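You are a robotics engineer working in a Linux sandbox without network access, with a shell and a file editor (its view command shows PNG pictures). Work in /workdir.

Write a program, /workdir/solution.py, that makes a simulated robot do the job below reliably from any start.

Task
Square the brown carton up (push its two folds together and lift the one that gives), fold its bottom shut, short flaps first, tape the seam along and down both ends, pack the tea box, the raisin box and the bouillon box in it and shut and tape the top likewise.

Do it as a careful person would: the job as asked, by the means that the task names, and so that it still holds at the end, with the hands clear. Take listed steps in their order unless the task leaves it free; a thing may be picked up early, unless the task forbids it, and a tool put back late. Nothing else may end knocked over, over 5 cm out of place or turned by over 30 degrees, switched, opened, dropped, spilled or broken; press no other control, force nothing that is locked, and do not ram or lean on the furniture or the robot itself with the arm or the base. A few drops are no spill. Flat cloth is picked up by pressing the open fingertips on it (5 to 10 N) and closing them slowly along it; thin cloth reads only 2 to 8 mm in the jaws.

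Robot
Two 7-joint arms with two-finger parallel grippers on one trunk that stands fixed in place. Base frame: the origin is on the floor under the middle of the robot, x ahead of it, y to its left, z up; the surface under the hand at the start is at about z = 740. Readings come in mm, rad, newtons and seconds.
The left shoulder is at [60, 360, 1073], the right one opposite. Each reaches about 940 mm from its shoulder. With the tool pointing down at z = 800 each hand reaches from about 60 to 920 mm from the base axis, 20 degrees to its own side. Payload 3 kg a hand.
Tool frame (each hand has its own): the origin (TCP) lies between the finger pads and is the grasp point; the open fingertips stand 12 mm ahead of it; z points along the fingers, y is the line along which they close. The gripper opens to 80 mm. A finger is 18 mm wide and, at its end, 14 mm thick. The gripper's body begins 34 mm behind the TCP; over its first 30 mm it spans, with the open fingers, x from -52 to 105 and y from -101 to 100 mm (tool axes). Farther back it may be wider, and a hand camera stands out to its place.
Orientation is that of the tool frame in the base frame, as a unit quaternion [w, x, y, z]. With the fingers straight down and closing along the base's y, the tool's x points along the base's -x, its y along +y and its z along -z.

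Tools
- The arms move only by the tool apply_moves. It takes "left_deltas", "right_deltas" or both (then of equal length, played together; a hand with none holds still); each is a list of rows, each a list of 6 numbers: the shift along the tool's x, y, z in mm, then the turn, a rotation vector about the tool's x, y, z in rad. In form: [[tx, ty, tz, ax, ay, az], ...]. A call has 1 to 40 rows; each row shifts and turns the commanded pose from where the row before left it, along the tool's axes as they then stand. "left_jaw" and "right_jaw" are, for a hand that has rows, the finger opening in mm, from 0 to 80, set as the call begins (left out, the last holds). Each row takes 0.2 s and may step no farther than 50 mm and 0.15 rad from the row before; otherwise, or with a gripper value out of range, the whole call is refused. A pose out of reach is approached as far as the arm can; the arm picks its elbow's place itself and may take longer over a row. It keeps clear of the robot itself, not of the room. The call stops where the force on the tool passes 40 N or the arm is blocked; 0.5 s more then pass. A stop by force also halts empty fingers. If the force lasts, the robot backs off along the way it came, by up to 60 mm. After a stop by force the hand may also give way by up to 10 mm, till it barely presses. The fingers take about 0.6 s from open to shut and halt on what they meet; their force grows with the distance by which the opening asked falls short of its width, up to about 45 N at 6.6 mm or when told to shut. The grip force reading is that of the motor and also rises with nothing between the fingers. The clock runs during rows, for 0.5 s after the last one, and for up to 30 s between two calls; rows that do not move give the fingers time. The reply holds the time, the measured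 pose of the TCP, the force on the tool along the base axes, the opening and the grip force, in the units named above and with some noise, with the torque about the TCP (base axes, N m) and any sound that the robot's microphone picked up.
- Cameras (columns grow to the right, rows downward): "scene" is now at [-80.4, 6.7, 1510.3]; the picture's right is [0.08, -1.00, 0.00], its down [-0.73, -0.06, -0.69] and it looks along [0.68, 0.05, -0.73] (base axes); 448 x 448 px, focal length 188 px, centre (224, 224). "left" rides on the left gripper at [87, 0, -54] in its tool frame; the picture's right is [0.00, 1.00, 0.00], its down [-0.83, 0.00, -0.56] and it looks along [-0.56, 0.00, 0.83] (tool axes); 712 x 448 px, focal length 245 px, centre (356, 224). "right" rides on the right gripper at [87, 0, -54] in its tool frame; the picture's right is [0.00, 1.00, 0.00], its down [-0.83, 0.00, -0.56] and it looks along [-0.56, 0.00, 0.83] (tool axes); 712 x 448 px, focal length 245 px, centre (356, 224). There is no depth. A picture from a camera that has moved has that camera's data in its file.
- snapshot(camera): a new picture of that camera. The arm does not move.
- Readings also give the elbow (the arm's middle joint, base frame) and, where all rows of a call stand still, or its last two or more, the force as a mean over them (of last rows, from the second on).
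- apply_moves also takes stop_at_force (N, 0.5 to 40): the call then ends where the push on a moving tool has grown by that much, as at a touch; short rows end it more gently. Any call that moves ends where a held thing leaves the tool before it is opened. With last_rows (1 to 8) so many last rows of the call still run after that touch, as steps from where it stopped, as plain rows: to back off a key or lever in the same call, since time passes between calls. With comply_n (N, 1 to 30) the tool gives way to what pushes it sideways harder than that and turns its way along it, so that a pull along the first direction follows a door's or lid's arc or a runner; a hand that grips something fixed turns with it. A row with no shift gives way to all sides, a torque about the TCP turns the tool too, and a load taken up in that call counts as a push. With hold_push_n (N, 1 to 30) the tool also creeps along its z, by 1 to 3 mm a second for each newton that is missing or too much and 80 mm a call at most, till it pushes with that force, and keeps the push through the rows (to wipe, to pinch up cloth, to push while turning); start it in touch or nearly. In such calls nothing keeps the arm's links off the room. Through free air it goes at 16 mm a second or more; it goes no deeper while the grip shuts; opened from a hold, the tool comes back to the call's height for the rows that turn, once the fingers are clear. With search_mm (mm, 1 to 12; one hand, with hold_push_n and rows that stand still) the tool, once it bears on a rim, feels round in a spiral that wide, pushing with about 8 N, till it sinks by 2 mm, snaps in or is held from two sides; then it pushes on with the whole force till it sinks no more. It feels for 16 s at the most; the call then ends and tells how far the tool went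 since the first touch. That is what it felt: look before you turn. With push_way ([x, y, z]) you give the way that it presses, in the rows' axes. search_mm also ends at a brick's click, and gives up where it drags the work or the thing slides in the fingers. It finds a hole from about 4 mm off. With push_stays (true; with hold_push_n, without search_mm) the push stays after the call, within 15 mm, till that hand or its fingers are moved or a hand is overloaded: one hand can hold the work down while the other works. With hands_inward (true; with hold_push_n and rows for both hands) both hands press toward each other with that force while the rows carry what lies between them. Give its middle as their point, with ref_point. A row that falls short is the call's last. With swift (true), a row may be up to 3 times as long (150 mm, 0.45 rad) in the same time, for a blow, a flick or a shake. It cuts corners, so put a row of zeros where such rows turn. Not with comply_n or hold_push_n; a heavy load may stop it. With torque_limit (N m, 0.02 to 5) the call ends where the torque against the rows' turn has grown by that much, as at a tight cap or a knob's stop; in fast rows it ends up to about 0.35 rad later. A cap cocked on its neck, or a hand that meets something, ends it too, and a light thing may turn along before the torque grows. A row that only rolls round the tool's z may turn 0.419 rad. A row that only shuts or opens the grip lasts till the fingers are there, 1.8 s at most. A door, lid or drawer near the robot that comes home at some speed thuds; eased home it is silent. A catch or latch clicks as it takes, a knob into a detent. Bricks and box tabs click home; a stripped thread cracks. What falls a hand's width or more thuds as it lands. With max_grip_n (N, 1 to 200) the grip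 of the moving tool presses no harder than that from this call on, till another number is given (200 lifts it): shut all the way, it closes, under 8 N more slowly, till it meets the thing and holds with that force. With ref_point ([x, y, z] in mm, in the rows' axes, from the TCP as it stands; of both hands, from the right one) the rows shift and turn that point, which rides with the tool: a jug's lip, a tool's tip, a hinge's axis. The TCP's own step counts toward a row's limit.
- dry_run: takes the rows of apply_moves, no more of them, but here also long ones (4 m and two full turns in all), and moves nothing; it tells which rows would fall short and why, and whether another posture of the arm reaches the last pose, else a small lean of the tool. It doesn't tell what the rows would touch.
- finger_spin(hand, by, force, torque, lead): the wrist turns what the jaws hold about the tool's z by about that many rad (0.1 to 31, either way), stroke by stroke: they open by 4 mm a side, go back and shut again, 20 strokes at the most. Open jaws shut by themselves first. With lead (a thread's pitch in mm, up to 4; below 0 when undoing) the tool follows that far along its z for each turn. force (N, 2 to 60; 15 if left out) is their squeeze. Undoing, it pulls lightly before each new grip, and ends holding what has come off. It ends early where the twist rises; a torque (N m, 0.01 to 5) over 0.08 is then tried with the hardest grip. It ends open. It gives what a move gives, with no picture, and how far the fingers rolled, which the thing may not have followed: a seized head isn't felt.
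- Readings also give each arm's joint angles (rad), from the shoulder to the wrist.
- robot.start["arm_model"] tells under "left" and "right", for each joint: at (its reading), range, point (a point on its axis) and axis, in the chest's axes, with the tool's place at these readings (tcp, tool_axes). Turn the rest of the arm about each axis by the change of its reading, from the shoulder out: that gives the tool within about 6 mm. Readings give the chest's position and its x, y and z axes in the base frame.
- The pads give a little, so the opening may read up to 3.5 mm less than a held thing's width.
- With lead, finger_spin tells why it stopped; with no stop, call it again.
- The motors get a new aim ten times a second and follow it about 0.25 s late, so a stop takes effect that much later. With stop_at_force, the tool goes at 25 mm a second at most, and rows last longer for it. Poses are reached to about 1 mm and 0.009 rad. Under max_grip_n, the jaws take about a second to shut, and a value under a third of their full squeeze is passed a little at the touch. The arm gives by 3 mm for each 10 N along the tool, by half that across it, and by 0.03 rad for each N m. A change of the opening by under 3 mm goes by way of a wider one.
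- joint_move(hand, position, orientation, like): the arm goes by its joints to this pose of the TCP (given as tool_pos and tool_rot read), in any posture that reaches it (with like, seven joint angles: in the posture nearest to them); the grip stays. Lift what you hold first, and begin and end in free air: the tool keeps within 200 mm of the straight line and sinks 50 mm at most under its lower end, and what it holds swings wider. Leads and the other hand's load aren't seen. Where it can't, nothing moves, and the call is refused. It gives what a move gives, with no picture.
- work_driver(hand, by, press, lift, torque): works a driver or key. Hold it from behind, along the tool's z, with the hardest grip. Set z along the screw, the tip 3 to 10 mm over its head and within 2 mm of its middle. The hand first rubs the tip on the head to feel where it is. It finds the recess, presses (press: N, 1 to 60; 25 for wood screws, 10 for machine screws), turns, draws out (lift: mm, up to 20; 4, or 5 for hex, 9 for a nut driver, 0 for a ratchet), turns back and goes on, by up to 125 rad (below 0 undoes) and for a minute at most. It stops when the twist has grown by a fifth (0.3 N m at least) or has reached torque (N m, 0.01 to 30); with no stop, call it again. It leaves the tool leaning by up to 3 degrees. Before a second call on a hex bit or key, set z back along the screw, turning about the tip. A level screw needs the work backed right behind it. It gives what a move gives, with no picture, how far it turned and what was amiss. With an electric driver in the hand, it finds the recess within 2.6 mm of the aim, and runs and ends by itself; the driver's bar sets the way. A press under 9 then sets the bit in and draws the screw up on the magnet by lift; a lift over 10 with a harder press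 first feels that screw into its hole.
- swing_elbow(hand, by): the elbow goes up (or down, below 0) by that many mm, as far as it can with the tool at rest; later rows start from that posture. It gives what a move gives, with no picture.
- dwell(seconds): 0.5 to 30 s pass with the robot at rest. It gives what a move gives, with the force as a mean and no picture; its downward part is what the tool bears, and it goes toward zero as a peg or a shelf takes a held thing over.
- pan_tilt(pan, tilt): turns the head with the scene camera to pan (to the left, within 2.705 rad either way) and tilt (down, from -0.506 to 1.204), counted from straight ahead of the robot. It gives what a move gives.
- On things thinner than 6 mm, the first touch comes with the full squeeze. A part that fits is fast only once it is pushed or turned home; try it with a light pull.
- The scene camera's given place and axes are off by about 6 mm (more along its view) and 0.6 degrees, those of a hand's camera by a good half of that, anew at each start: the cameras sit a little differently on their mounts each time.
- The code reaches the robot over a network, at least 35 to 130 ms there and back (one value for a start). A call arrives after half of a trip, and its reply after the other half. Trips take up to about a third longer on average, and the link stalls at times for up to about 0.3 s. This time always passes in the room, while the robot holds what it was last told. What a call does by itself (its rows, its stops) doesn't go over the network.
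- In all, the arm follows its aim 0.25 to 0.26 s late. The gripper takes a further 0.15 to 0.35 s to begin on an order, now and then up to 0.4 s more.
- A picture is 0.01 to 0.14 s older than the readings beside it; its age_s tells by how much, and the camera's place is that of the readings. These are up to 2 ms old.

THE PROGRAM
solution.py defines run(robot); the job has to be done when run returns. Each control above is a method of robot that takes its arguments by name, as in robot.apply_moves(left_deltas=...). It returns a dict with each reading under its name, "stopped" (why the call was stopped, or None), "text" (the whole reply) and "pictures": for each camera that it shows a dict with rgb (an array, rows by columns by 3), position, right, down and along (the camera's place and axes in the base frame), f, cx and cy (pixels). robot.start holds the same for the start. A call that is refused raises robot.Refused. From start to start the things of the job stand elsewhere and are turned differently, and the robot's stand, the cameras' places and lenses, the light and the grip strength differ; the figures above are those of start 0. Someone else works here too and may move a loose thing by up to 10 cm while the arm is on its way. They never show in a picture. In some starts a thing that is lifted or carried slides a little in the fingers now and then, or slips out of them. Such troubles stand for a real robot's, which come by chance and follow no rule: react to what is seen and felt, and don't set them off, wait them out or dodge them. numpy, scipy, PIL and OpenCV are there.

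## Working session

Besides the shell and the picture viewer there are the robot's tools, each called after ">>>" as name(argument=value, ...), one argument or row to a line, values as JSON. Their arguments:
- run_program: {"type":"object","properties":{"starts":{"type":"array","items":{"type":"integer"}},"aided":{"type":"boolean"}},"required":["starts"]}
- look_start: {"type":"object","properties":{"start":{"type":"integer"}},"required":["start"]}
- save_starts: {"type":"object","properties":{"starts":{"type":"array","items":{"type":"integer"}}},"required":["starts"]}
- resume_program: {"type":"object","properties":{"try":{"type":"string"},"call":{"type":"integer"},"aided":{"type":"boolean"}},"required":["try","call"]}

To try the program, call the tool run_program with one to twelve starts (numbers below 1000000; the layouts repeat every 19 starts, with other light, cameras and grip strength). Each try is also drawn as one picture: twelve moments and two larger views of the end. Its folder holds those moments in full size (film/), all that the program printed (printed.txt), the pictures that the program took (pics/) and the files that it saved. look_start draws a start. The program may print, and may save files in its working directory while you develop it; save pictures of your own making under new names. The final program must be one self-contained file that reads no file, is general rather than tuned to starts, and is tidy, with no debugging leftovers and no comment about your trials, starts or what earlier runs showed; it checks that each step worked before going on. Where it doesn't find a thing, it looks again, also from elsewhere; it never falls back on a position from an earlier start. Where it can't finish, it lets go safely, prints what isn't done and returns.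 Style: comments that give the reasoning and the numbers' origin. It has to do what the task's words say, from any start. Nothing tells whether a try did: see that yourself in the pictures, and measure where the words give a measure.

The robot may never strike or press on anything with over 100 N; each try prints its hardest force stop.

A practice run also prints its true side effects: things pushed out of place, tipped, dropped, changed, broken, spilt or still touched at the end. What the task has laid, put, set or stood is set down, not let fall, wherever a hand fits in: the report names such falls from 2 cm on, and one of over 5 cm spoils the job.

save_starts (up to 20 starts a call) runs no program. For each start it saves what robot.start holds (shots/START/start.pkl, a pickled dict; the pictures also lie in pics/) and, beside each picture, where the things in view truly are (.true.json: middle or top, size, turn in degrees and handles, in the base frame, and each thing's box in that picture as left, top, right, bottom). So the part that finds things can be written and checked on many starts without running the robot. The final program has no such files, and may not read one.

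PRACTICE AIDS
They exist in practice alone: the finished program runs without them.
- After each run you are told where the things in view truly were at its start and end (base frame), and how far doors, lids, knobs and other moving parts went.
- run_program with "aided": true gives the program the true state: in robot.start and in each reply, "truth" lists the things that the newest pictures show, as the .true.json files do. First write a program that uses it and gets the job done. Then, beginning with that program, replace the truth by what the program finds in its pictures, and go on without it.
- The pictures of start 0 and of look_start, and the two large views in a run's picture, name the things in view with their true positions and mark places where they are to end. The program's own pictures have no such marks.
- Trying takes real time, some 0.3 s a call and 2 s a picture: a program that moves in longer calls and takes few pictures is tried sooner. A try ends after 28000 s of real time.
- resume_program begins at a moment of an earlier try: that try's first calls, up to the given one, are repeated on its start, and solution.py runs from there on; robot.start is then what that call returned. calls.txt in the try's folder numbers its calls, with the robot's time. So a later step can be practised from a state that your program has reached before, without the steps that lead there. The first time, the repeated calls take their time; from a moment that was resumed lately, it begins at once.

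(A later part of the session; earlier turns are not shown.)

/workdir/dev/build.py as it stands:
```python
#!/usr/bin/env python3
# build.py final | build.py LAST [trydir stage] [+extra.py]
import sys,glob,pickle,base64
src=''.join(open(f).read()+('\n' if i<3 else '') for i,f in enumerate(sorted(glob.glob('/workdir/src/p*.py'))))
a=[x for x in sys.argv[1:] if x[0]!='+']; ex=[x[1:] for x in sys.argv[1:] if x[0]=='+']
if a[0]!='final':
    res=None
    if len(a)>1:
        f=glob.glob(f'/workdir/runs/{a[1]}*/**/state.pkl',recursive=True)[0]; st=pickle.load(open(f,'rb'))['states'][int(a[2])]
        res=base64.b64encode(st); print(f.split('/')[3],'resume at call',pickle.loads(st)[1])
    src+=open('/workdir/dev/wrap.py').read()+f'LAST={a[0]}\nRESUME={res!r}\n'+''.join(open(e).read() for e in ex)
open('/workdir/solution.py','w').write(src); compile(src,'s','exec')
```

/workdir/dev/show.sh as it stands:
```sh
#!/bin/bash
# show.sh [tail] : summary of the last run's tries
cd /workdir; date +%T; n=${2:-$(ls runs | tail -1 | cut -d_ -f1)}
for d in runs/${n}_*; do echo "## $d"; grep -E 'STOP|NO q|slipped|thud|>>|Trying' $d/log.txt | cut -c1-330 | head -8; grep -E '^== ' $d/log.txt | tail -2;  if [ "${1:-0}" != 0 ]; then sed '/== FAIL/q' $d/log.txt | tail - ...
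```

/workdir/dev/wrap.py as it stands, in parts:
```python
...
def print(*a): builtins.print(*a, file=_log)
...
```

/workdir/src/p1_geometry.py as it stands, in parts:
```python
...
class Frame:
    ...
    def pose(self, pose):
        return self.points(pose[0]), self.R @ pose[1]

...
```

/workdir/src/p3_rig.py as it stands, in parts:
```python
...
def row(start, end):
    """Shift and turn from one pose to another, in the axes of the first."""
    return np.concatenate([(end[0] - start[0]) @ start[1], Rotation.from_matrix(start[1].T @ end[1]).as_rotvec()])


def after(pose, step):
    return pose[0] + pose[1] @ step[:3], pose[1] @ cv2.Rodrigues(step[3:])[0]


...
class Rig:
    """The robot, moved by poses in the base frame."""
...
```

>>> run_program(
  starts=[45,46,47,50,52,55],
  aided=true,
)

```text
start 45: the program ran to its end; ended at 861 s after 424 calls; force stops 1, the hardest at 40 N; side effects: none; picture: runs/048_start45/film.png
truly, at the start (base frame, mm): tea box middle [632.0, 131.0, 760.0], turned 120.0 degrees; brown carton inside top [794.0, -224.0, 818.0], turned -159.0 degrees; raisin box middle [727.0, -18.0, 755.0], turned 151.0 degrees; bouillon box middle [773.0, 171.0, 756.0], turned 154.0 degrees; brown carton back bottom flap middle [638.0, -237.0, 751.0], turned to 0.0 degrees (shut 90.0, open 0.0); brown carton right bottom flap middle [612.0, -252.0, 744.0], turned to -0.0 degrees (shut 90.0, open 0.0); brown carton back wall middle [670.0, -320.0, 751.0], turned to 178.0 degrees (shut 90.0, open 0.0); brown carton back top flap middle [703.0, -403.0, 751.0], turned to 0.0 degrees (shut 90.0, open 0.0); brown carton front bottom flap middle [778.0, -183.0, 742.0], turned to 0.0 degrees (shut 90.0, open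 0.0); brown carton left bottom flap middle [807.0, -175.0, 748.0], turned to 0.0 degrees (shut 90.0, open 0.0); brown carton left wall middle [838.0, -254.0, 748.0], turned to 2.0 degrees (shut 90.0, open 0.0); brown carton front top flap middle [842.0, -348.0, 742.0], turned to 0.0 degrees (shut 90.0, open 0.0); brown carton left top flap middle [869.0, -334.0, 748.0], turned to 0.0 degrees (shut 90.0, open 0.0)
truly, at the end (base frame, mm): brown carton middle [642.0, 52.0, 792.0], turned 0.0 degrees; brown carton front top flap middle [643.0, 14.0, 843.0], turned to 90.3 degrees (shut 90.0, open 0.0); brown carton back top flap middle [650.0, -63.0, 843.0], turned to 90.3 degrees (shut 90.0, open 0.0); brown carton left top flap middle [577.0, -23.0, 839.0], turned to 90.0 degrees (shut 90.0, open 0.0); brown carton back wall middle [650.0, -101.0, 792.0], turned to 92.6 degrees (shut 90.0, open 0.0); brown carton right top flap middle [715.0, -25.0, 839.0], turned to 90.0 degrees (shut 90.0, open 0.0); brown carton left wall middle [539.0, -25.0, 792.0], turned to 87.4 degrees (shut 90.0, open 0.0); brown carton right wall middle [753.0, -23.0, 792.0], turned to 87.4 degrees (shut 90.0, open 0.0)
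truly, parts that move: brown carton back bottom flap turns from 90 (shut) to 0 (open) degrees: 0 at the start, -1.2 to 90.3 on the way, 90 at the end; brown carton right bottom flap turns from 90 (shut) to 0 (open) degrees: -0 at the start, -0 to 112.1 on the way, 89.7 at the end; brown carton back wall turns from 90 (shut) to 0 (open) degrees: 178 at the start, 46.5 to 178 on the way, 92.6 at the end; brown carton back top flap turns from 90 (shut) to 0 (open) degrees: 0 at the start, -0.7 to 90.3 on the way, 90.3 at the end; brown carton front bottom flap turns from 90 (shut) to 0 (open) degrees: 0 at the start, -1.1 to 90.3 on the way, 90 at the end; brown carton left bottom flap turns from 90 (shut) to 0 (open) degrees: 0 at the start, 0 to 114.7 on the way, 89.7 at the end; brown carton left wall turns from 90 (shut) to 0 (open) degrees: 2 at the start, 2 to 133.5 on the way, 87.4 at the end; brown carton front top flap turns from 90 (shut) to 0 (open) degrees: 0 at the start, -124.7 to 90.3 on the way, 90.3 at the end
ok

start 46: the program ran to its end; ended at 882 s after 416 calls; force stops 0; side effects: none; picture: runs/048_start46/film.png
truly, at the start (base frame, mm): brown carton middle [646.0, -267.0, 742.0], turned -66.0 degrees; tea box middle [647.0, 83.0, 760.0], turned 167.0 degrees; brown carton inside top [605.0, -285.0, 818.0], turned -66.0 degrees; raisin box middle [622.0, -84.0, 755.0], turned -161.0 degrees; bouillon box middle [772.0, 46.0, 756.0], turned 171.0 degrees; brown carton back bottom flap middle [624.0, -440.0, 751.0], turned to 0.0 degrees (shut 90.0, open 0.0); brown carton front bottom flap middle [564.0, -302.0, 742.0], turned to 0.0 degrees (shut 90.0, open 0.0); brown carton left bottom flap middle [556.0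, -273.0, 748.0], turned to 0.0 degrees (shut 90.0, open 0.0); brown carton right bottom flap middle [640.0, -466.0, 744.0], turned to -0.0 degrees (shut 90.0, open 0.0); brown carton back wall middle [706.0, -404.0, 751.0], turned to 178.0 degrees (shut 90.0, open 0.0); brown carton left wall middle [633.0, -239.0, 748.0], turned to 2.0 degrees (shut 90.0, open 0.0); brown carton back top flap middle [787.0, -368.0, 751.0], turned to 0.0 degrees (shut 90.0, open 0.0); brown carton left top flap middle [711.0, -205.0, 748.0], turned to 0.0 degrees (shut 90.0, open 0.0); brown carton front top flap middle [727.0, -231.0, 742.0], turned to 0.0 degrees (shut 90.0, open 0.0)
truly, at the end (base frame, mm): brown carton middle [640.0, 54.0, 792.0], turned 1.0 degrees; brown carton front top flap middle [640.0, 16.0, 843.0], turned to 90.3 degrees (shut 90.0, open 0.0); brown carton back top flap middle [649.0, -61.0, 843.0], turned to 90.3 degrees (shut 90.0, open 0.0); brown carton left top flap middle [576.0, -22.0, 839.0], turned to 90.0 degrees (shut 90.0, open 0.0); brown carton back wall middle [650.0, -99.0, 792.0], turned to 92.6 degrees (shut 90.0, open 0.0); brown carton right top flap middle [713.0, -22.0, 839.0], turned to 90.0 degrees (shut 90.0, open 0.0); brown carton left wall middle [538.0, -25.0, 792.0], turned to 87.4 degrees (shut 90.0, open 0.0); brown carton right wall middle [751.0, -20.0, 792.0], turned to 87.4 degrees (shut 90.0, open 0.0); leaflet middle [977.0, -199.0, 873.0], turned -81.0 degrees
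truly, parts that move: brown carton back bottom flap turns from 90 (shut) to 0 (open) degrees: 0 at the start, -0.6 to 90.3 on the way, 90 at the end; brown carton front bottom flap turns from 90 (shut) to 0 (open) degrees: 0 at the start, -0.7 to 90.3 on the way, 90 at the end; brown carton left bottom flap turns from 90 (shut) to 0 (open) degrees: 0 at the start, 0 to 114 on the way, 89.7 at the end; brown carton right bottom flap turns from 90 (shut) to 0 (open) degrees: -0 at the start, -0 to 114.1 on the way, 89.7 at the end; brown carton back wall turns from 90 (shut) to 0 (open) degrees: 178 at the start, 47.3 to 178 on the way, 92.6 at the end; brown carton left wall turns from 90 (shut) to 0 (open) degrees: 2 at the start, 2 to 132.7 on the way, 87.4 at the end; brown carton back top flap turns from 90 (shut) to 0 (open) degrees: 0 at the start, -0.9 to 90.3 on the way, 90.3 at the end; brown carton left top flap turns from 90 (shut) to 0 (open) degrees: 0 at the start, -116.3 to 115.5 on the way, 90 at the end
ok

start 47: the program ran to its end; ended at 202 s after 114 calls; force stops 1, the hardest at 42 N; side effects: none; picture: runs/048_start47/film.png
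truly, at the start (base frame, mm): tea box middle [590.0, -45.0, 760.0], turned -165.0 degrees; brown carton inside top [797.0, -232.0, 818.0], turned -172.0 degrees; raisin box middle [793.0, -64.0, 755.0], turned -75.0 degrees; bouillon box middle [754.0, 132.0, 756.0], turned 164.0 degrees; brown carton right top flap middle [637.0, -385.0, 744.0], turned to -0.0 degrees (shut 90.0, open 0.0); brown carton back top flap middle [667.0, -385.0, 751.0], turned to 0.0 degrees (shut 90.0, open 0.0); brown carton right wall middle [625.0, -301.0, 744.0], turned to 2.0 degrees (shut 90.0, open 0.0); brown carton back wall middle [655.0, -297.0, 751.0], turned to 178.0 degrees (shut 90.0, open 0.0); brown carton right bottom flap middle [613.0, -217.0, 744.0], turned to -0.0 degrees (shut 90.0, open 0.0); brown carton back bottom flap middle [642.0, -209.0, 751.0], turned to 0.0 degrees (shut 90.0, open 0.0); brown carton front top flap middle [816.0, -364.0, 742.0], turned to 0.0 degrees (shut 90.0, open 0.0); brown carton left top flap middle [845.0, -356.0, 748.0], turned to 0.0 degrees (shut 90.0, open 0.0); brown carton left wall middle [833.0, -271.0, 748.0], turned to 2.0 degrees (shut 90.0, open 0.0); red tape gun middle [754.0, -666.0, 769.0], turned 10.0 degrees; brown carton front bottom flap middle [791.0, -188.0, 742.0], turned to 0.0 degrees (shut 90.0, open 0.0)
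truly, at the end (base frame, mm): brown carton middle [642.0, -84.0, 742.0], turned -91.0 degrees; tea box middle [577.0, 288.0, 760.0], turned 90.0 degrees; brown carton inside top [597.0, -83.0, 818.0], turned -91.0 degrees; raisin box middle [739.0, 291.0, 755.0], turned -90.0 degrees; bouillon box middle [659.0, 293.0, 756.0], turned 90.0 degrees; brown carton back bottom flap middle [550.0, -228.0, 781.0], turned to 0.0 degrees (shut 90.0, open 0.0); brown carton back wall middle [639.0, -230.0, 781.0], turned to 166.3 degrees (shut 90.0, open 0.0); brown carton right bottom flap middle [553.0, -261.0, 760.0], turned to -0.0 degrees (shut 90.0, open 0.0); brown carton left bottom flap middle [557.0, -50.0, 763.0], turned to 0.0 degrees (shut 90.0, open 0.0); brown carton back top flap middle [728.0, -232.0, 781.0], turned to 0.0 degrees (shut 90.0, open 0.0); brown carton left wall middle [642.0, -52.0, 763.0], turned to 13.7 degrees (shut 90.0, open 0.0); brown carton front bottom flap middle [553.0, -82.0, 742.0], turned to 0.4 degrees (shut 90.0, open 0.0); brown carton left top flap middle [727.0, -53.0, 763.0], turned to 0.0 degrees (shut 90.0, open 0.0); brown carton front top flap middle [730.0, -86.0, 742.0], turned to 0.2 degrees (shut 90.0, open 0.0)
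truly, parts that move: brown carton right top flap turns from 90 (shut) to 0 (open) degrees: -0 at the start, -0 to -0 on the way, 0 at the end; brown carton back top flap turns from 90 (shut) to 0 (open) degrees: 0 at the start, 0 to 0 on the way, 0 at the end; brown carton right wall turns from 90 (shut) to 0 (open) degrees: 2 at the start, 2 to 2 on the way, 2 at the end; brown carton back wall turns from 90 (shut) to 0 (open) degrees: 178 at the start, 166.3 to 178 on the way, 166.3 at the end; brown carton right bottom flap turns from 90 (shut) to 0 (open) degrees: -0 at the start, -0 to -0 on the way, -0 at the end; brown carton back bottom flap turns from 90 (shut) to 0 (open) degrees: 0 at the start, 0 to 0 on the way, 0 at the end; brown carton front top flap turns from 90 (shut) to 0 (open) degrees: 0 at the start, 0 to 0.2 on the way, 0.2 at the end; brown carton left top flap turns from 90 (shut) to 0 (open) degrees: 0 at the start, 0 to 0 on the way, 0 at the end
FAIL 2 Trouble('the carton fell flat again')

start 50: the program ran to its end; ended at 503 s after 251 calls; force stops 2, the hardest at 40 N; side effects: none; picture: runs/048_start50/film.png
truly, at the start (base frame, mm): brown carton middle [711.0, -83.0, 742.0], turned -82.0 degrees; tea box middle [690.0, 248.0, 760.0], turned -150.0 degrees; brown carton inside top [667.0, -89.0, 818.0], turned -82.0 degrees; raisin box middle [867.0, 195.0, 755.0], turned 22.0 degrees; bouillon box middle [687.0, 390.0, 756.0], turned -153.0 degrees; brown carton back bottom flap middle [642.0, -243.0, 751.0], turned to 0.0 degrees (shut 90.0, open 0.0); brown carton back wall middle [730.0, -232.0, 751.0], turned to 178.0 degrees (shut 90.0, open 0.0); brown carton front bottom flap middle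 [623.0, -95.0, 742.0], turned to 0.0 degrees (shut 90.0, open 0.0); brown carton left bottom flap middle [623.0, -64.0, 748.0], turned to 0.0 degrees (shut 90.0, open 0.0); brown carton back top flap middle [818.0, -220.0, 751.0], turned to 0.0 degrees (shut 90.0, open 0.0); brown carton left wall middle [707.0, -53.0, 748.0], turned to 2.0 degrees (shut 90.0, open 0.0); red tape gun middle [753.0, -503.0, 769.0], turned 10.0 degrees; brown carton front top flap middle [799.0, -71.0, 742.0], turned to 0.0 degrees (shut 90.0, open 0.0); brown carton left top flap middle [791.0, -42.0, 748.0], turned to 0.0 degrees (shut 90.0, open 0.0)
truly, at the end (base frame, mm): brown carton middle [645.0, 69.0, 866.0], turned -178.0 degrees; tea box middle [690.0, 248.0, 760.0], turned -150.0 degrees; brown carton inside top [647.0, -7.0, 911.0], turned -178.0 degrees; raisin box middle [569.0, 422.0, 755.0], turned -90.0 degrees; bouillon box middle [687.0, 390.0, 756.0], turned -153.0 degrees; brown carton front bottom flap middle [646.0, 31.0, 917.0], turned to 90.3 degrees (shut 90.0, open 0.0); brown carton right bottom flap middle [575.0, -11.0, 913.0], turned to 90.0 degrees (shut 90.0, open 0.0); brown carton back bottom flap middle [642.0, -46.0, 917.0], turned to 90.3 degrees (shut 90.0, open 0.0); brown carton left bottom flap middle [712.0, -4.0, 913.0], turned to 90.0 degrees (shut 90.0, open 0.0); brown carton back wall middle [643.0, -84.0, 866.0], turned to 92.6 degrees (shut 90.0, open 0.0); brown carton right wall middle [537.0, -11.0, 866.0], turned to 87.4 degrees (shut 90.0, open 0.0); brown carton left wall middle [751.0, -5.0, 866.0], turned to 87.4 degrees (shut 90.0, open 0.0); brown carton front top flap middle [645.0, 68.0, 778.0], turned to 1.9 degrees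 (shut 90.0, open 0.0); brown carton back top flap middle [643.0, -85.0, 778.0], turned to -0.4 degrees (shut 90.0, open 0.0); brown carton right top flap middle [537.0, -10.0, 782.0], turned to -0.0 degrees (shut 90.0, open 0.0)
truly, parts that move: brown carton back bottom flap turns from 90 (shut) to 0 (open) degrees: 0 at the start, -0.7 to 90.3 on the way, 90.3 at the end; brown carton back wall turns from 90 (shut) to 0 (open) degrees: 178 at the start, 48.1 to 178 on the way, 92.6 at the end; brown carton front bottom flap turns from 90 (shut) to 0 (open) degrees: 0 at the start, -0.9 to 90.3 on the way, 90.3 at the end; brown carton left bottom flap turns from 90 (shut) to 0 (open) degrees: 0 at the start, 0 to 113.5 on the way, 90 at the end; brown carton back top flap turns from 90 (shut) to 0 (open) degrees: 0 at the start, -1 to 3.7 on the way, -0.4 at the end; brown carton left wall turns from 90 (shut) to 0 (open) degrees: 2 at the start, 2 to 131.9 on the way, 87.4 at the end; brown carton front top flap turns from 90 (shut) to 0 (open) degrees: 0 at the start, -1.4 to 2.9 on the way, 1.9 at the end; brown carton left top flap turns from 90 (shut) to 0 (open) degrees: 0 at the start, 0 to 0 on the way, 0 at the end
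FAIL 8 Trouble('the tape does not cover the seam and both ends')

start 52: the program ran to its end; ended at 348 s after 172 calls; force stops 1, the hardest at 44 N; side effects: tape gun is still touched; picture: runs/048_start52/film.png
truly, at the start (base frame, mm): brown carton middle [764.0, -213.0, 742.0], turned -100.0 degrees; tea box middle [736.0, 12.0, 760.0], turned 100.0 degrees; brown carton inside top [720.0, -205.0, 818.0], turned -100.0 degrees; raisin box middle [875.0, 80.0, 755.0], turned 5.0 degrees; bouillon box middle [753.0, 199.0, 756.0], turned -29.0 degrees; brown carton back bottom flap middle [650.0, -345.0, 751.0], turned to 0.0 degrees (shut 90.0, open 0.0); brown carton front bottom flap middle [676.0, -198.0, 742.0], turned to 0.0 degrees (shut 90.0, open 0.0); brown carton back wall middle [738.0, -361.0, 751.0], turned to 178.0 degrees (shut 90.0, open 0.0); brown carton left bottom flap middle [685.0, -169.0, 748.0], turned to 0.0 degrees (shut 90.0, open 0.0); brown carton left wall middle [769.0, -183.0, 748.0], turned to 2.0 degrees (shut 90.0, open 0.0); brown carton back top flap middle [825.0, -376.0, 751.0], turned to 0.0 degrees (shut 90.0, open 0.0); brown carton front top flap middle [851.0, -228.0, 742.0], turned to 0.0 degrees (shut 90.0, open 0.0); brown carton left top flap middle [853.0, -198.0, 748.0], turned to 0.0 degrees (shut 90.0, open 0.0)
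truly, at the end (base frame, mm): brown carton middle [675.0, 52.0, 866.0], turned -179.0 degrees; tea box middle [623.0, 335.0, 760.0], turned 90.0 degrees; brown carton inside top [676.0, -24.0, 911.0], turned -179.0 degrees; raisin box middle [748.0, 341.0, 755.0], turned -90.0 degrees; bouillon box middle [687.0, 259.0, 756.0], turned -90.0 degrees; red tape gun middle [858.0, -583.0, 1155.0], turned 3.0 degrees; brown carton front bottom flap middle [676.0, 14.0, 917.0], turned to 90.3 degrees (shut 90.0, open 0.0); brown carton right bottom flap middle [604.0, -27.0, 913.0], turned to 90.0 degrees (shut 90.0, open 0.0); brown carton back bottom flap middle [670.0, -63.0, 917.0], turned to 90.3 degrees (shut 90.0, open 0.0); brown carton right wall middle [566.0, -26.0, 866.0], turned to 87.5 degrees (shut 90.0, open 0.0); brown carton left wall middle [780.0, -24.0, 866.0], turned to 87.5 degrees (shut 90.0, open 0.0); brown carton back wall middle [671.0, -101.0, 866.0], turned to 92.5 degrees (shut 90.0, open 0.0); brown carton front top flap middle [676.0, 51.0, 778.0], turned to 1.9 degrees (shut 90.0, open 0.0); brown carton right top flap middle [566.0, -26.0, 782.0], turned to -0.1 degrees (shut 90.0, open 0.0); brown carton left top flap middle [780.0, -24.0, 782.0], turned to 0.1 degrees (shut 90.0, open 0.0); brown carton back top flap middle [671.0, -102.0, 778.0], turned to -0.9 degrees (shut 90.0, open 0.0)
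truly, parts that move: brown carton back bottom flap turns from 90 (shut) to 0 (open) degrees: 0 at the start, -0.3 to 90.3 on the way, 90.3 at the end; brown carton front bottom flap turns from 90 (shut) to 0 (open) degrees: 0 at the start, -0.3 to 90.3 on the way, 90.3 at the end; brown carton back wall turns from 90 (shut) to 0 (open) degrees: 178 at the start, 47 to 178 on the way, 92.5 at the end; brown carton left bottom flap turns from 90 (shut) to 0 (open) degrees: 0 at the start, 0 to 117.1 on the way, 90 at the end; brown carton left wall turns from 90 (shut) to 0 (open) degrees: 2 at the start, 2 to 133 on the way, 87.5 at the end; brown carton back top flap turns from 90 (shut) to 0 (open) degrees: 0 at the start, -0.9 to 2.7 on the way, -0.9 at the end; brown carton front top flap turns from 90 (shut) to 0 (open) degrees: 0 at the start, -1.1 to 1.9 on the way, 1.9 at the end; brown carton left top flap turns from 90 (shut) to 0 (open) degrees: 0 at the start, 0 to 0.1 on the way, 0.1 at the end
FAIL 8 Trouble('a pose is out of reach')

start 55: the program ran to its end; ended at 816 s after 382 calls; force stops 0; side effects: none; picture: runs/048_start55/film.png
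truly, at the start (base frame, mm): brown carton middle [668.0, -263.0, 742.0], turned -97.0 degrees; tea box middle [613.0, 157.0, 760.0], turned -96.0 degrees; brown carton inside top [623.0, -257.0, 818.0], turned -97.0 degrees; raisin box middle [728.0, 136.0, 755.0], turned 50.0 degrees; bouillon box middle [596.0, -52.0, 756.0], turned 36.0 degrees; brown carton back bottom flap middle [560.0, -400.0, 751.0], turned to 0.0 degrees (shut 90.0, open 0.0); brown carton back wall middle [648.0, -412.0, 751.0], turned to 178.0 degrees (shut 90.0, open 0.0); brown carton front bottom flap middle [579.0, -252.0, 742.0], turned to 0.0 degrees (shut 90.0, open 0.0); brown carton left bottom flap middle [587.0, -222.0, 748.0], turned to 0.0 degrees (shut 90.0, open 0.0); brown carton left wall middle [671.0, -233.0, 748.0], turned to 2.0 degrees (shut 90.0, open 0.0); brown carton back top flap middle [736.0, -423.0, 751.0], turned to 0.0 degrees (shut 90.0, open 0.0); brown carton front top flap middle [756.0, -274.0, 742.0], turned to 0.0 degrees (shut 90.0, open 0.0); brown carton left top flap middle [756.0, -244.0, 748.0], turned to 0.0 degrees (shut 90.0, open 0.0); red tape gun middle [738.0, -613.0, 769.0], turned -9.0 degrees
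truly, at the end (base frame, mm): brown carton middle [639.0, 51.0, 792.0], turned 0.0 degrees; brown carton front top flap middle [639.0, 13.0, 843.0], turned to 90.3 degrees (shut 90.0, open 0.0); brown carton back top flap middle [646.0, -64.0, 843.0], turned to 90.3 degrees (shut 90.0, open 0.0); brown carton left top flap middle [574.0, -25.0, 839.0], turned to 90.0 degrees (shut 90.0, open 0.0); brown carton back wall middle [646.0, -102.0, 792.0], turned to 92.6 degrees (shut 90.0, open 0.0); brown carton right top flap middle [711.0, -27.0, 839.0], turned to 90.0 degrees (shut 90.0, open 0.0); brown carton left wall middle [536.0, -26.0, 792.0], turned to 87.4 degrees (shut 90.0, open 0.0); brown carton right wall middle [749.0, -25.0, 792.0], turned to 87.4 degrees (shut 90.0, open 0.0)
truly, parts that move: brown carton back bottom flap turns from 90 (shut) to 0 (open) degrees: 0 at the start, -0.9 to 90.3 on the way, 90 at the end; brown carton back wall turns from 90 (shut) to 0 (open) degrees: 178 at the start, 48.8 to 178 on the way, 92.6 at the end; brown carton front bottom flap turns from 90 (shut) to 0 (open) degrees: 0 at the start, -0.7 to 90.3 on the way, 90 at the end; brown carton left bottom flap turns from 90 (shut) to 0 (open) degrees: 0 at the start, 0 to 115.4 on the way, 89.7 at the end; brown carton left wall turns from 90 (shut) to 0 (open) degrees: 2 at the start, 2 to 131.2 on the way, 87.4 at the end; brown carton back top flap turns from 90 (shut) to 0 (open) degrees: 0 at the start, -1.4 to 90.3 on the way, 90.3 at the end; brown carton front top flap turns from 90 (shut) to 0 (open) degrees: 0 at the start, -127.2 to 90.3 on the way, 90.3 at the end; brown carton left top flap turns from 90 (shut) to 0 (open) degrees: 0 at the start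, -117.2 to 113.5 on the way, 90 at the end
ok
```

```bash
cd /workdir && sed -i "s/>>|Trying/>>|Trying|Cut short/" dev/show.sh && dev/show.sh 0 | sed 's/(the readings are from after the stop); the commanded pose is now the measured one//; s/the force on the tool passed its limit//' | cut -c1-250; grep -E 'TAPE|AREA' runs/048*/log.txt | sed 's/runs.048_start//; s/.log.txt//'; grep -c unwind runs/048*/log.txt; grep unwind runs/048_start55/log.txt | head -5 | cut -c1-200
```

```text
19:17:46
## runs/048_start45
Trying again to open the carton: the flat carton would not slide into place
 #134 225s open_up L(660,95,753)F(-2,-1,1)w60 R(629,-291,759)w60 STOP stopped in row 3 (left hand):  at 40 N 
Cut short: stopped in row 3 (left hand):  at 40 N 
Trying again to open the carton: the carton fell flat again
Trying again to tape the top: the tape does not cover the seam and both ends
== 19 tape the top (call 341, 670s)
== END ok 861s
## runs/048_start46
Trying again to tape the bottom: the tape does not cover the seam and both ends
 #236 509s take L(569,288,931)w24 STOP stopped in row 7 (left hand): the held thing left the tool; the commanded pose is now the measured one | raisin(567,287,755)y91 
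Something slipped out of the left hand.
 #331 721s put R(700,-707,910)w0 heard=thud STOP stopped in row 24 (right hand): the held thing left the tool; the commanded pose is now the measured one | gun(686,-862,769)y23 
Something slipped out of the right hand.
Trying again to tape the top: the tape does not cover the seam and both ends
== 19 tape the top (call 308, 653s)
== END ok 882s
## runs/048_start47
 #79 136s open_up L(648,87,754)w60 R(642,-257,882)w60 STOP stopped in row 19 (left hand):  at 42 N  | carton(644,-31,742)y-91 LW=12 
Cut short: stopped in row 19 (left hand):  at 42 N 
Trying again to open the carton: the carton fell flat again
Trying again to open the carton: the carton fell flat again
== 2 open the carton (call 50, 82s)
== FAIL in 2: Trouble('the carton fell flat again')
## runs/048_start50
 #35 56s open_up L(644,89,753)w60 R(649,-292,760)w60 STOP stopped in row 4 (left hand):  at 40 N  | carton(646,-27,742)y-89 
Cut short: stopped in row 4 (left hand):  at 40 N 
Trying again to open the carton: the carton fell flat again
 #50 74s open_up L(645,90,753)w60 R(651,-288,758)w60 STOP stopped in row 5 (left hand):  at 40 N  | carton(645,-25,742)y-89 
Cut short: stopped in row 5 (left hand):  at 40 N 
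Trying again to open the carton: the carton fell flat again
Something slipped out of the right hand.
Trying again to tape the bottom: the tape does not cover the seam and both ends
== 8 tape the bottom (call 113, 206s)
== FAIL in 8: Trouble('the tape does not cover the seam and both ends')
## runs/048_start52
 #79 139s open_up L(710,94,753)w60 R(685,-253,884)w59 STOP stopped in row 19 (left hand):  at 44 N  | carton(698,-23,742)y-95 
Cut short: stopped in row 19 (left hand):  at 44 N 
Trying again to open the carton: the carton fell flat again
 #166 343s put R(817,-603,1153)F(0,-1,-4)w22 | gun(859,-584,1153)y3t9  >> right hand out of reach, approached as far as the arm can: row 15 (row 15: the arm is stretched; short by 17.0 mm and 0.07 rad)
Trying again to tape the bottom: a pose is out of reach
 #168 346s let_go R(816,-602,1155)F(0,-1,-4)w22 | gun(858,-583,1155)y3t9  >> right hand out of reach, approached as far as the arm can: row 1 (row 1: the arm is stretched; short by 29.0 mm and 0.0 rad)
== 8 tape the bottom (call 142, 275s)
== FAIL in 8: Trouble('a pose is out of reach')
## runs/048_start55
Trying again to tape the bottom: the tape does not cover the seam and both ends
Trying again to tape the bottom: the tape does not cover the seam and both ends
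== 19 tape the top (call 346, 733s)
== END ok 816s
45:TAPE [0.59, 0.54, 0.53, 0.55, 0.54, 0.53, 0.49] [0.35, 0.52]
45:AREA raisin box 4528.1484 4590.0 [4528, 141, 0]
45:AREA bouillon box 3963.6016 3375.0 [4553, 3964, 0]
45:AREA tea box 4805.453 5880.0 [4455, 5304, 4805]
45:TAPE [0.58, 0.51, 0.51, 0.53, 0.53, 0.5, 0.46] [-0.0, 0.01]
45:TAPE [0.58, 0.52, 0.5, 0.52, 0.52, 0.5, 0.47] [0.31, 0.47]
46:TAPE [0.55, 0.43, 0.5, 0.55, 0.55, 0.54, 0.54] [0.33, 0.02]
46:TAPE [0.54, 0.41, 0.49, 0.53, 0.54, 0.54, 0.53] [0.33, 0.51]
46:AREA raisin box 4449.1953 4590.0 [4449, 37, 0]
46:AREA bouillon box 4061.2031 3375.0 [4432, 4061, 0]
46:AREA tea box 4595.2188 5880.0 [4473, 5627, 4595]
46:TAPE [0.53, 0.43, 0.49, 0.54, 0.55, 0.55, 0.54] [0.01, 0.49]
46:TAPE [0.55, 0.43, 0.48, 0.54, 0.55, 0.55, 0.54] [0.31, 0.47]
50:TAPE [0.58, 0.55, 0.53, 0.54, 0.49, 0.39, 0.2] [0.03, 0.56]
50:TAPE [0.58, 0.55, 0.52, 0.54, 0.51, 0.45, 0.28] [0.09, 0.56]
50:TAPE [0.58, 0.55, 0.54, 0.55, 0.53, 0.46, 0.31] [0.1, 0.56]
55:TAPE [0.57, 0.52, 0.53, 0.56, 0.55, 0.49, 0.36] [0.06, 0.52]
55:TAPE [0.57, 0.53, 0.53, 0.57, 0.56, 0.52, 0.41] [0.07, 0.51]
55:TAPE [0.54, 0.51, 0.52, 0.57, 0.56, 0.52, 0.43] [0.3, 0.52]
55:AREA raisin box 4376.0312 4590.0 [4376, 17, 0]
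55:AREA bouillon box 3753.8555 3375.0 [4368, 3754, 0]
55:AREA tea box 4431.84 5880.0 [4275, 4811, 4432]
55:TAPE [0.55, 0.51, 0.51, 0.55, 0.54, 0.48, 0.35] [0.32, 0.52]
runs/048_start45/log.txt:4
runs/048_start46/log.txt:2
runs/048_start47/log.txt:2
runs/048_start50/log.txt:4
runs/048_start52/log.txt:2
runs/048_start55/log.txt:3
 #61 108s unwind left [-0.01, 0.014, 0.422, 2.168, 0.237, 0.778, -0.881]
 #140 291s unwind right [0.241, -0.099, 0.058, 2.142, 0.246, 0.932, -0.963]
 #253 541s unwind left [0.103, 0.044, 0.314, 2.18, 0.234, 0.735, -0.876]
```

```bash
cd /workdir && cat > dev/lg.sh <<'E'
#!/bin/bash
# lg.sh try from to
sed -n "/^ #$2 /,/^ #$3 /p" /workdir/runs/$1/log.txt | grep -v ' pic[0-9]* \(left\|right\)$' | sed 's/(the readings are from after the stop); the commanded pose is now the measured one//; s/the force on the tool passed its limit//' | cut -c1-${4:-210}
E
chmod +x dev/lg.sh; dev/lg.sh 048_start47 74 112; echo; dev/lg.sh 048_start50 32 36;  dev/lg.sh 048_start50 47 50; echo; dev/lg.sh 048_start52 74 80; echo; dev/lg.sh 048_start45 43 134 | grep -E 'FIND'
```

```text
  FIND#74 carton ok q[0.93] (642,-101,89,178,0,0,0,0) err(-0.9 0.4 -0.4)
 #75 125s open_up L(647,104,861)w60 R(636,-304,868)w60
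 #76 126s open_up L(647,99,765)w60 R(636,-301,776)w60
 #77 128s open_up L(647,100,753)F(1,0,4)w61 R(636,-298,761)w60
 #78 132s open_up L(648,88,753)F(1,20,6)w60 R(638,-287,775)F(0,-21,1)w60 | carton(646,-26,746)y-91t2 
 #79 136s open_up L(648,87,754)w60 R(642,-257,882)w60 STOP stopped in row 19 (left hand):  at 42 N  | carton(644,-31,742)y-91 LW=12 
Cut short: stopped in row 19 (left hand):  at 42 N 
 #80 142s let_go L(649,89,1048)w60 R(643,-238,1050)w60
 #81 143s see_carton L(580,112,1050)w0 R(579,-170,1051)w0
  FIND#83 carton ok q[0.23, 0.93] (642,-104,89,168,0,0,0,0)
Trying again to open the carton: the carton fell flat again
 #84 145s let_go L(573,124,1097)w0 R(572,-183,1097)F(-1,0,-1)w0
 #85 146s see_carton L(580,111,1051)w0 R(578,-172,1048)w0
  FIND#87 carton ok q[0.93] (642,-104,89,168,0,0,1,0)
 #88 148s open_up L(648,100,858)w60 R(637,-304,894)w60
 #89 150s open_up L(646,94,767)w60 R(637,-300,797)w60
 #90 152s open_up L(646,96,753)w60 R(638,-300,782)w60
 #91 161s open_up L(647,56,777)w60 R(643,-123,896)w60 | carton(643,-75,742)y-91 LW=14 
 #92 165s open_up L(647,55,777)w60 R(641,-230,901)w60
 #93 166s open_up L(646,85,907)w60 R(642,-291,961)w60
 #94 169s see_carton L(580,112,1050)w0 R(580,-169,1052)w0
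 #95 172s unwind left [-0.321, 0.023, 0.735, 2.164, 0.23, 0.775, -0.873]
  FIND#97 carton ok q[0.22, 0.98] (641,-149,88,167,0,0,0,0)
Trying again to open the carton: the carton fell flat again
 #98 174s let_go L(574,125,1099)w0 R(574,-182,1099)w0
 #99 175s see_carton L(581,111,1050)w0 R(580,-172,1052)w0
  FIND#101 carton ok q[0.99] (641,-149,88,167,0,0,0,0)
 #102 177s open_up L(644,54,863)w60 R(634,-349,897)w60
 #103 179s open_up L(645,49,765)w60 R(635,-344,798)w60
 #104 181s open_up L(647,49,753)w60 R(636,-344,784)w60
 #105 190s open_up L(647,48,771)F(-1,-1,1)w60 R(642,-143,900)w60 | carton(642,-84,742)y-91 
 #106 194s open_up L(647,57,777)w60 R(640,-230,902)w60
 #107 196s open_up L(645,84,907)w60 R(638,-290,963)w60
 #108 198s see_carton L(581,112,1051)w0 R(580,-170,1048)w0
 #109 202s unwind left [-0.093, 0.019, 0.503, 2.159, 0.234, 0.78, -0.871]
  FIND#111 carton ok q[0.23, 0.96] (639,-158,89,167,0,0,0,0)
== FAIL in 2: Trouble('the carton fell flat again')
 #112 202s run pic32 scene

 #32 50s open_up L(640,100,861)w60 R(651,-305,872)w60
 #33 53s open_up L(645,96,766)w60 R(650,-301,774)w60
 #34 55s open_up L(644,97,753)F(-1,1,4)w60 R(648,-300,759)w60
 #35 56s open_up L(644,89,753)w60 R(649,-292,760)w60 STOP stopped in row 4 (left hand):  at 40 N  | carton(646,-27,742)y-89 
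Cut short: stopped in row 4 (left hand):  at 40 N 
 #36 61s let_go L(644,93,1050)w60 R(650,-284,1049)w60
 #47 69s open_up L(642,103,862)w60 R(653,-306,870)w60
 #48 70s open_up L(643,99,765)w60 R(653,-298,773)w60
 #49 72s open_up L(645,98,753)F(-1,1,5)w60 R(650,-298,758)w60
 #50 74s open_up L(645,90,753)w60 R(651,-288,758)w60 STOP stopped in row 5 (left hand):  at 40 N  | carton(645,-25,742)y-89 

  FIND#74 carton ok q[0.94] (692,-99,85,178,0,0,0,0) err(0.5 -0.9 0.5)
 #75 126s open_up L(708,104,858)w60 R(676,-301,870)w59
 #76 128s open_up L(709,100,766)w60 R(675,-296,775)w59
 #77 130s open_up L(708,103,753)F(0,0,3)w60 R(677,-295,760)w59
 #78 134s open_up L(708,91,753)F(-1,18,3)w60 R(678,-283,775)F(0,-19,1)w59 | carton(697,-22,746)y-95t2 
 #79 139s open_up L(710,94,753)w60 R(685,-253,884)w59 STOP stopped in row 19 (left hand):  at 44 N  | carton(698,-23,742)y-95 
Cut short: stopped in row 19 (left hand):  at 44 N 
 #80 144s let_go L(711,100,1049)w60 R(689,-233,1051)w59

  FIND#48 raisin box ok q[0.89] (640,261,90) err(0.2 -2.0 -0.0)
  FIND#50 bouillon box ok q[0.68, 0.37, 0.68, 0.23, 0.68, 0.23, 0.68, 0.39] (774,169,154) err(1.1 -1.5 -0.2)
  FIND#59 bouillon box ok q[1.0] (703,347,90) err(-0.4 -1.9 0.1)
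  FIND#62 carton ok q[0.94] (740,-292,21,178,0,0,0,0) err(-0.0 -0.4 0.3)
  FIND#69 carton ok q[0.98] (646,-98,21,178,0,0,0,0) err(-93.7 193.5 0.1)
  FIND#76 carton ok q[0.99] (644,-103,69,178,0,0,0,0) err(0.9 -1.1 0.0)
  FIND#83 carton ok q[0.94] (644,-102,79,178,0,0,0,0) err(0.7 -0.8 -0.6)
  FIND#90 carton ok q[0.95] (644,-102,80,178,0,0,0,0) err(1.8 -1.7 0.1)
  FIND#97 carton ok q[0.94] (645,-101,81,178,0,0,0,0) err(0.8 -0.7 -0.4)
  FIND#104 carton ok q[0.91] (643,-100,82,178,0,0,0,0) err(2.1 -1.0 0.1)
  FIND#112 carton ok q[0.92] (643,-100,83,178,0,0,0,0) err(1.8 -1.5 -0.2)
  FIND#120 carton ok q[0.91] (642,-100,83,178,0,0,0,0) err(1.0 -1.3 -0.6)
  FIND#123 carton ok q[0.91] (642,-100,83,178,0,0,0,0) err(1.0 -1.3 -0.6)
  FIND#130 carton ok q[0.88] (644,-100,86,178,0,0,0,0) err(1.1 -1.5 -0.5)
```

```bash
cd /workdir && dev/lg.sh 048_start45 77 90 | grep drag; cat > dev/x_fine.py <<'E'
_mv = Rig.move
def fine(self, legs, step=40.0, **k):
    if len(legs) < 6 or step != 7: return _mv(self, legs, step, **k)
    for leg in legs[:6]:
        st = dict(self.aim)
        for j in (1, 2, 3):
            _mv(self, [{h: after(st[h], row(st[h], p) * j / 3) for h, p in leg.items()}], step)
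            print("   aim", self.aim["left"][0], self.aim["right"][0], "is", self.pose("left")[0], self.pose("right")[0], PX.T["brown carton"]["centre"])
        self.robot.snapshot(camera="left"); self.robot.snapshot(camera="right")
    raise KeyError
Rig.move = fine
E
dev/build.py 2 048_start47 2 +dev/x_fine.py
```

```text
 #77 133s drag R(652,-101,819)w80
 #78 136s drag R(652,-100,765)w80 TOUCH
 #79 139s drag R(653,-94,764)F(-1,1,18)w80 | carton(659,-26,742)y-101 
 #80 141s drag R(649,-98,862)w80 | carton(656,-27,742)y-100 
 #84 145s drag R(652,-98,820)w80
 #85 148s drag R(651,-98,765)w80 TOUCH
 #86 151s drag R(653,-96,765)F(1,0,13)w80 | carton(657,-26,742)y-100 
 #87 152s drag R(651,-97,867)w80 | carton(655,-26,742)y-100 
048_start47 resume at call 50
```

>>> resume_program(
  try="048_start47",
  call=50,
  aided=true,
)

```text
start 47: the program ran to its end; ended at 188 s after 83 calls; force stops 0; side effects: carton right is still touched; carton back is still touched; carton left is still touched; picture: runs/049_start47/film.png
truly, at the start (base frame, mm): tea box middle [590.0, -45.0, 760.0], turned -165.0 degrees; brown carton inside top [797.0, -232.0, 818.0], turned -172.0 degrees; raisin box middle [793.0, -64.0, 755.0], turned -75.0 degrees; bouillon box middle [754.0, 132.0, 756.0], turned 164.0 degrees; brown carton right top flap middle [637.0, -385.0, 744.0], turned to -0.0 degrees (shut 90.0, open 0.0); brown carton back top flap middle [667.0, -385.0, 751.0], turned to 0.0 degrees (shut 90.0, open 0.0); brown carton right wall middle [625.0, -301.0, 744.0], turned to 2.0 degrees (shut 90.0, open 0.0); brown carton back wall middle [655.0, -297.0, 751.0], turned to 178.0 degrees (shut 90.0, open 0.0); brown carton right bottom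 flap middle [613.0, -217.0, 744.0], turned to -0.0 degrees (shut 90.0, open 0.0); brown carton back bottom flap middle [642.0, -209.0, 751.0], turned to 0.0 degrees (shut 90.0, open 0.0); brown carton front top flap middle [816.0, -364.0, 742.0], turned to 0.0 degrees (shut 90.0, open 0.0); brown carton left top flap middle [845.0, -356.0, 748.0], turned to 0.0 degrees (shut 90.0, open 0.0); brown carton left wall middle [833.0, -271.0, 748.0], turned to 2.0 degrees (shut 90.0, open 0.0); red tape gun middle [754.0, -666.0, 769.0], turned 10.0 degrees; brown carton front bottom flap middle [791.0, -188.0, 742.0], turned to 0.0 degrees (shut 90.0, open 0.0)
truly, at the end (base frame, mm): brown carton middle [645.0, -119.0, 744.0], turned -94.0 degrees; tea box middle [577.0, 288.0, 760.0], turned 90.0 degrees; raisin box middle [739.0, 291.0, 755.0], turned -90.0 degrees; bouillon box middle [659.0, 293.0, 756.0], turned 90.0 degrees; brown carton left wall middle [654.0, 7.0, 817.0], turned to 103.5 degrees (shut 90.0, open 0.0); brown carton right wall middle [640.0, -207.0, 821.0], turned to 103.5 degrees (shut 90.0, open 0.0); brown carton back wall middle [649.0, -81.0, 893.0], turned to 76.5 degrees (shut 90.0, open 0.0); brown carton left bottom flap middle [569.0, 12.0, 818.0], turned to 0.0 degrees (shut 90.0, open 0.0); brown carton left top flap middle [739.0, 1.0, 817.0], turned to 0.0 degrees (shut 90.0, open 0.0); brown carton right bottom flap middle [555.0, -201.0, 821.0], turned to 0.0 degrees (shut 90.0, open 0.0); brown carton right top flap middle [725.0, -212.0, 820.0], turned to 0.0 degrees (shut 90.0, open 0.0); brown carton back bottom flap middle [560.0, -76.0, 894.0], turned to 0.0 degrees (shut 90.0, open 0.0); brown carton back top flap middle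 [737.0, -87.0, 893.0], turned to 0.0 degrees (shut 90.0, open 0.0); brown carton front bottom flap middle [557.0, -113.0, 745.0], turned to 0.2 degrees (shut 90.0, open 0.0); brown carton front top flap middle [734.0, -124.0, 744.0], turned to 0.2 degrees (shut 90.0, open 0.0)
truly, parts that move: brown carton right top flap turns from 90 (shut) to 0 (open) degrees: -0 at the start, -0 to -0 on the way, 0 at the end; brown carton back top flap turns from 90 (shut) to 0 (open) degrees: 0 at the start, 0 to 0 on the way, 0 at the end; brown carton right wall turns from 90 (shut) to 0 (open) degrees: 2 at the start, 2 to 103.5 on the way, 103.5 at the end; brown carton back wall turns from 90 (shut) to 0 (open) degrees: 178 at the start, 76.5 to 178 on the way, 76.5 at the end; brown carton right bottom flap turns from 90 (shut) to 0 (open) degrees: -0 at the start, -0 to -0 on the way, 0 at the end; brown carton back bottom flap turns from 90 (shut) to 0 (open) degrees: 0 at the start, 0 to 0 on the way, 0 at the end; brown carton front top flap turns from 90 (shut) to 0 (open) degrees: 0 at the start, 0 to 0.2 on the way, 0.2 at the end; brown carton left top flap turns from 90 (shut) to 0 (open) degrees: 0 at the start, 0 to 0 on the way, 0 at the end
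FAIL 2 KeyError()
```

```bash
cd /workdir && grep -E 'open_up|fine|aim' runs/049*/log.txt | grep -v pic | cut -c1-200
```

```text
 #51 85s fine L(579,106,1050)w0 R(582,-171,1046)w0
 #54 88s fine R(736,-285,822)w80 | leaflet(1079,-320,873)y-90 
 #55 91s fine R(735,-285,765)w80 TOUCH
 #56 96s fine R(656,-102,765)F(2,-4,16)w80
 #57 97s fine R(654,-97,862)w80
 #58 99s fine L(581,108,1049)w0 R(576,-172,1049)w0
 #61 102s fine R(657,-107,820)w80
 #62 105s fine R(655,-108,765)w80 TOUCH
 #63 108s fine R(655,-91,765)F(-1,1,16)w80
 #64 109s fine R(652,-94,864)w80
 #65 111s fine L(580,109,1048)w0 R(579,-171,1053)w0
 #68 114s fine R(654,-99,819)w80
 #69 117s fine R(655,-98,765)w80 TOUCH
 #70 120s fine R(651,-91,765)F(0,0,13)w80
 #71 121s fine R(648,-93,868)w80
 #72 123s fine L(580,110,1050)w0 R(579,-169,1050)w0
 #75 126s fine R(652,-91,818)w80
 #76 128s fine R(653,-95,765)w80 TOUCH
 #77 131s fine R(653,-95,765)F(0,1,10)w80 | carton(658,-26,742)y-100 
 #78 132s fine R(652,-97,868)w80 | carton(657,-27,742)y-100 
 #79 134s fine L(580,110,1050)w0 R(580,-172,1051)w0
 #82 137s fine R(650,-99,819)w80
 #83 140s fine R(653,-97,765)w80 TOUCH
 #84 143s fine R(654,-95,764)F(-1,2,16)w80 | carton(655,-27,742)y-98 
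 #85 144s fine R(653,-97,866)w80 | carton(653,-27,742)y-98 
 #86 146s fine L(580,110,1050)w0 R(579,-168,1048)w0
 #90 150s fine R(652,-97,820)w80
 #91 154s fine R(653,-96,765)w80 TOUCH | carton(654,-27,742)y-98 
 #92 156s fine R(652,-97,764)F(-4,-2,18)w80 | carton(648,-28,742)y-93 
 #93 158s fine R(651,-98,864)w80 | carton(647,-28,742)y-93 
 #94 160s fine L(580,110,1050)w0 R(576,-171,1050)w0
 #97 162s fine L(656,103,858)w60 R(630,-304,872)w60
 #98 164s fine L(656,97,767)w60 R(628,-302,773)w60
 #99 166s fine L(655,98,753)w60 R(629,-300,760)w60
 #100 170s fine L(655,86,753)F(0,21,5)w60 R(631,-288,775)F(0,-20,2)w60 | carton(649,-28,742)y-94 LW=8 
 #101 171s fine L(655,86,753)F(2,20,2)w60 R(632,-286,786)F(-2,-21,2)w60 | LW=12 
   aim [653.7  76.9 751.8] [ 631.3 -275.8  786.3] is [655.3  86.1 752.8] [ 631.5 -286.1  786.4] [649.0, -28.0, 742.0]
 #102 172s fine L(655,86,753)F(2,18,3)w60 R(632,-283,796)F(-1,-21,4)w60 | LW=16 
   aim [653.8  77.8 752.3] [ 631.5 -273.5  796.9] is [655.3  86.3 752.6] [ 631.8 -283.4  796.1] [649.0, -28.0, 742.0]
 #103 173s fine L(655,86,753)F(0,17,4)w60 R(632,-279,808)F(-1,-18,4)w60 | carton(650,-28,742)y-94 LW=20 
   aim [653.8  78.7 752.8] [ 631.6 -271.3  807.6] is [655.3  86.5 752.6] [ 632.4 -279.2  807.8] [650.0, -28.0, 742.0]
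 #106 174s fine L(655,87,753)F(2,14,0)w60 R(633,-274,820)F(0,-15,5)w60 | carton(649,-28,742)y-94 LW=26 
   aim [653.9  80.2 753.3] [ 631.9 -266.5  819.3] is [655.   86.8 752.6] [ 632.9 -273.9  819.9] [649.0, -28.0, 742.0]
 #107 175s fine L(655,87,753)F(2,11,0)w60 R(633,-267,832)F(0,-10,4)w60 | carton(650,-28,742)y-94 LW=31 
   aim [654.   81.6 753.7] [ 632.2 -261.6  831.1] is [655.4  86.8 752.9] [ 633.4 -267.4  832.5] [650.0, -28.0, 742.0]
 #108 176s fine L(655,86,753)F(0,8,-2)w60 R(633,-262,843)F(0,-9,4)w60 | carton(649,-29,742)y-94 LW=36 
   aim [654.1  83.1 754.1] [ 632.5 -256.8  842.8] is [654.6  86.2 753. ] [ 633.3 -261.5  842.9] [649.0, -29.0, 742.0]
 #111 177s fine L(655,82,754)F(1,8,-2)w60 R(634,-257,854)F(0,-8,4)w60 | carton(649,-33,742)y-94 LW=41 
   aim [654.2  79.4 754.5] [ 633.  -252.8  852.5] is [654.6  82.5 754. ] [ 634.2 -257.3  853.6] [649.0, -33.0, 742.0]
 #112 178s fine L(654,78,755)F(0,7,-2)w60 R(634,-253,863)F(-1,-6,4)w60 | carton(648,-38,743)y-93t1 LW=46 
   aim [654.2  75.8 754.9] [ 633.6 -248.8  862.3] is [653.7  78.3 754.6] [ 634.4 -253.   862.9] [648.0, -38.0, 743.0]
 #113 179s fine L(653,73,755)F(0,4,-2)w60 R(635,-248,872)F(-1,-3,1)w60 | carton(648,-43,743)y-93t1 LW=51 
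   aim [654.3  72.2 755.3] [ 634.1 -244.8  872.1] is [653.   73.2 755.2] [ 634.6 -248.2  872.1] [648.0, -43.0, 743.0]
 #116 180s fine L(653,71,755)F(1,3,-2)w60 R(636,-241,880)F(0,-4,2)w60 | carton(648,-46,743)y-93t1 LW=56 
   aim [654.3  68.7 755.6] [ 634.8 -238.4  879.2] is [653.1  70.8 755.1] [ 635.9 -241.1  879.9] [648.0, -46.0, 743.0]
 #117 181s fine L(654,67,755)F(1,4,-1)w60 R(636,-234,888)F(-1,-5,2)w60 | carton(648,-51,742)y-94 LW=60 
   aim [654.4  65.2 755.8] [ 635.5 -232.   886.4] is [654.   66.9 755.1] [ 635.6 -233.9  888. ] [648.0, -51.0, 742.0]
 #118 182s fine L(654,64,757)F(2,5,2)w60 R(636,-228,894)F(-2,-5,1)w60 | carton(648,-54,742)y-94 LW=64 
   aim [654.4  61.7 756. ] [ 636.2 -225.6  893.5] is [654.5  63.9 757. ] [ 636.1 -228.4  893.7] [648.0, -54.0, 742.0]
 #121 183s fine L(655,62,758)F(0,8,4)w60 R(638,-221,898)F(1,-8,2)w60 | carton(649,-59,742)y-94 LW=69 
   aim [654.5  57.7 756.2] [ 637.  -217.4  897.6] is [654.7  61.7 757.9] [ 637.6 -220.8  898.2] [649.0, -59.0, 742.0]
 #122 184s fine L(655,59,759)F(1,10,5)w60 R(638,-213,903)F(-1,-8,3)w60 | carton(648,-67,742)y-94 LW=75 
   aim [654.5  53.8 756.3] [ 637.8 -209.2  901.6] is [654.8  58.7 759. ] [ 638.1 -213.1  903.1] [648.0, -67.0, 742.0]
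 #123 185s fine L(656,55,759)F(-1,10,3)w60 R(638,-204,907)F(0,-7,3)w60 | carton(648,-78,742)y-94 LW=83 
   aim [654.5  49.8 756.5] [ 638.6 -200.9  905.6] is [655.8  54.9 758.9] [ 638.  -204.5  907.1] [648.0, -78.0, 742.0]
 #126 186s fine L(655,50,758)F(-1,8,3)w60 R(639,-199,908)F(-1,-5,3)w60 | carton(647,-91,742)y-94 LW=90 
   aim [654.5  45.7 756.6] [ 639.1 -196.5  906.5] is [655.3  50.2 758.2] [ 638.8 -198.6  908.4] [647.0, -91.0, 742.0]
 #127 187s fine L(654,43,757)F(0,3,0)w60 R(639,-194,908)F(-1,-3,1)w60 | carton(646,-108,742)y-94 LW=98 
   aim [654.5  41.6 756.7] [ 639.7 -192.1  907.3] is [653.8  43.1 756.6] [ 639.2 -194.   907.6] [646.0, -108.0, 742.0]
 #128 188s fine L(654,39,756)F(0,2,-1)w60 R(640,-189,908)F(0,-2,0)w60 | carton(645,-118,745)y-94t1 LW=104 
   aim [654.6  37.5 756.8] [ 640.2 -187.7  908.1] is [654.3  39.3 756. ] [ 640.5 -189.1  908.1] [645.0, -118.0, 745.0]
  File "solution.py", line 941, in open_up
  File "solution.py", line 1447, in fine
```

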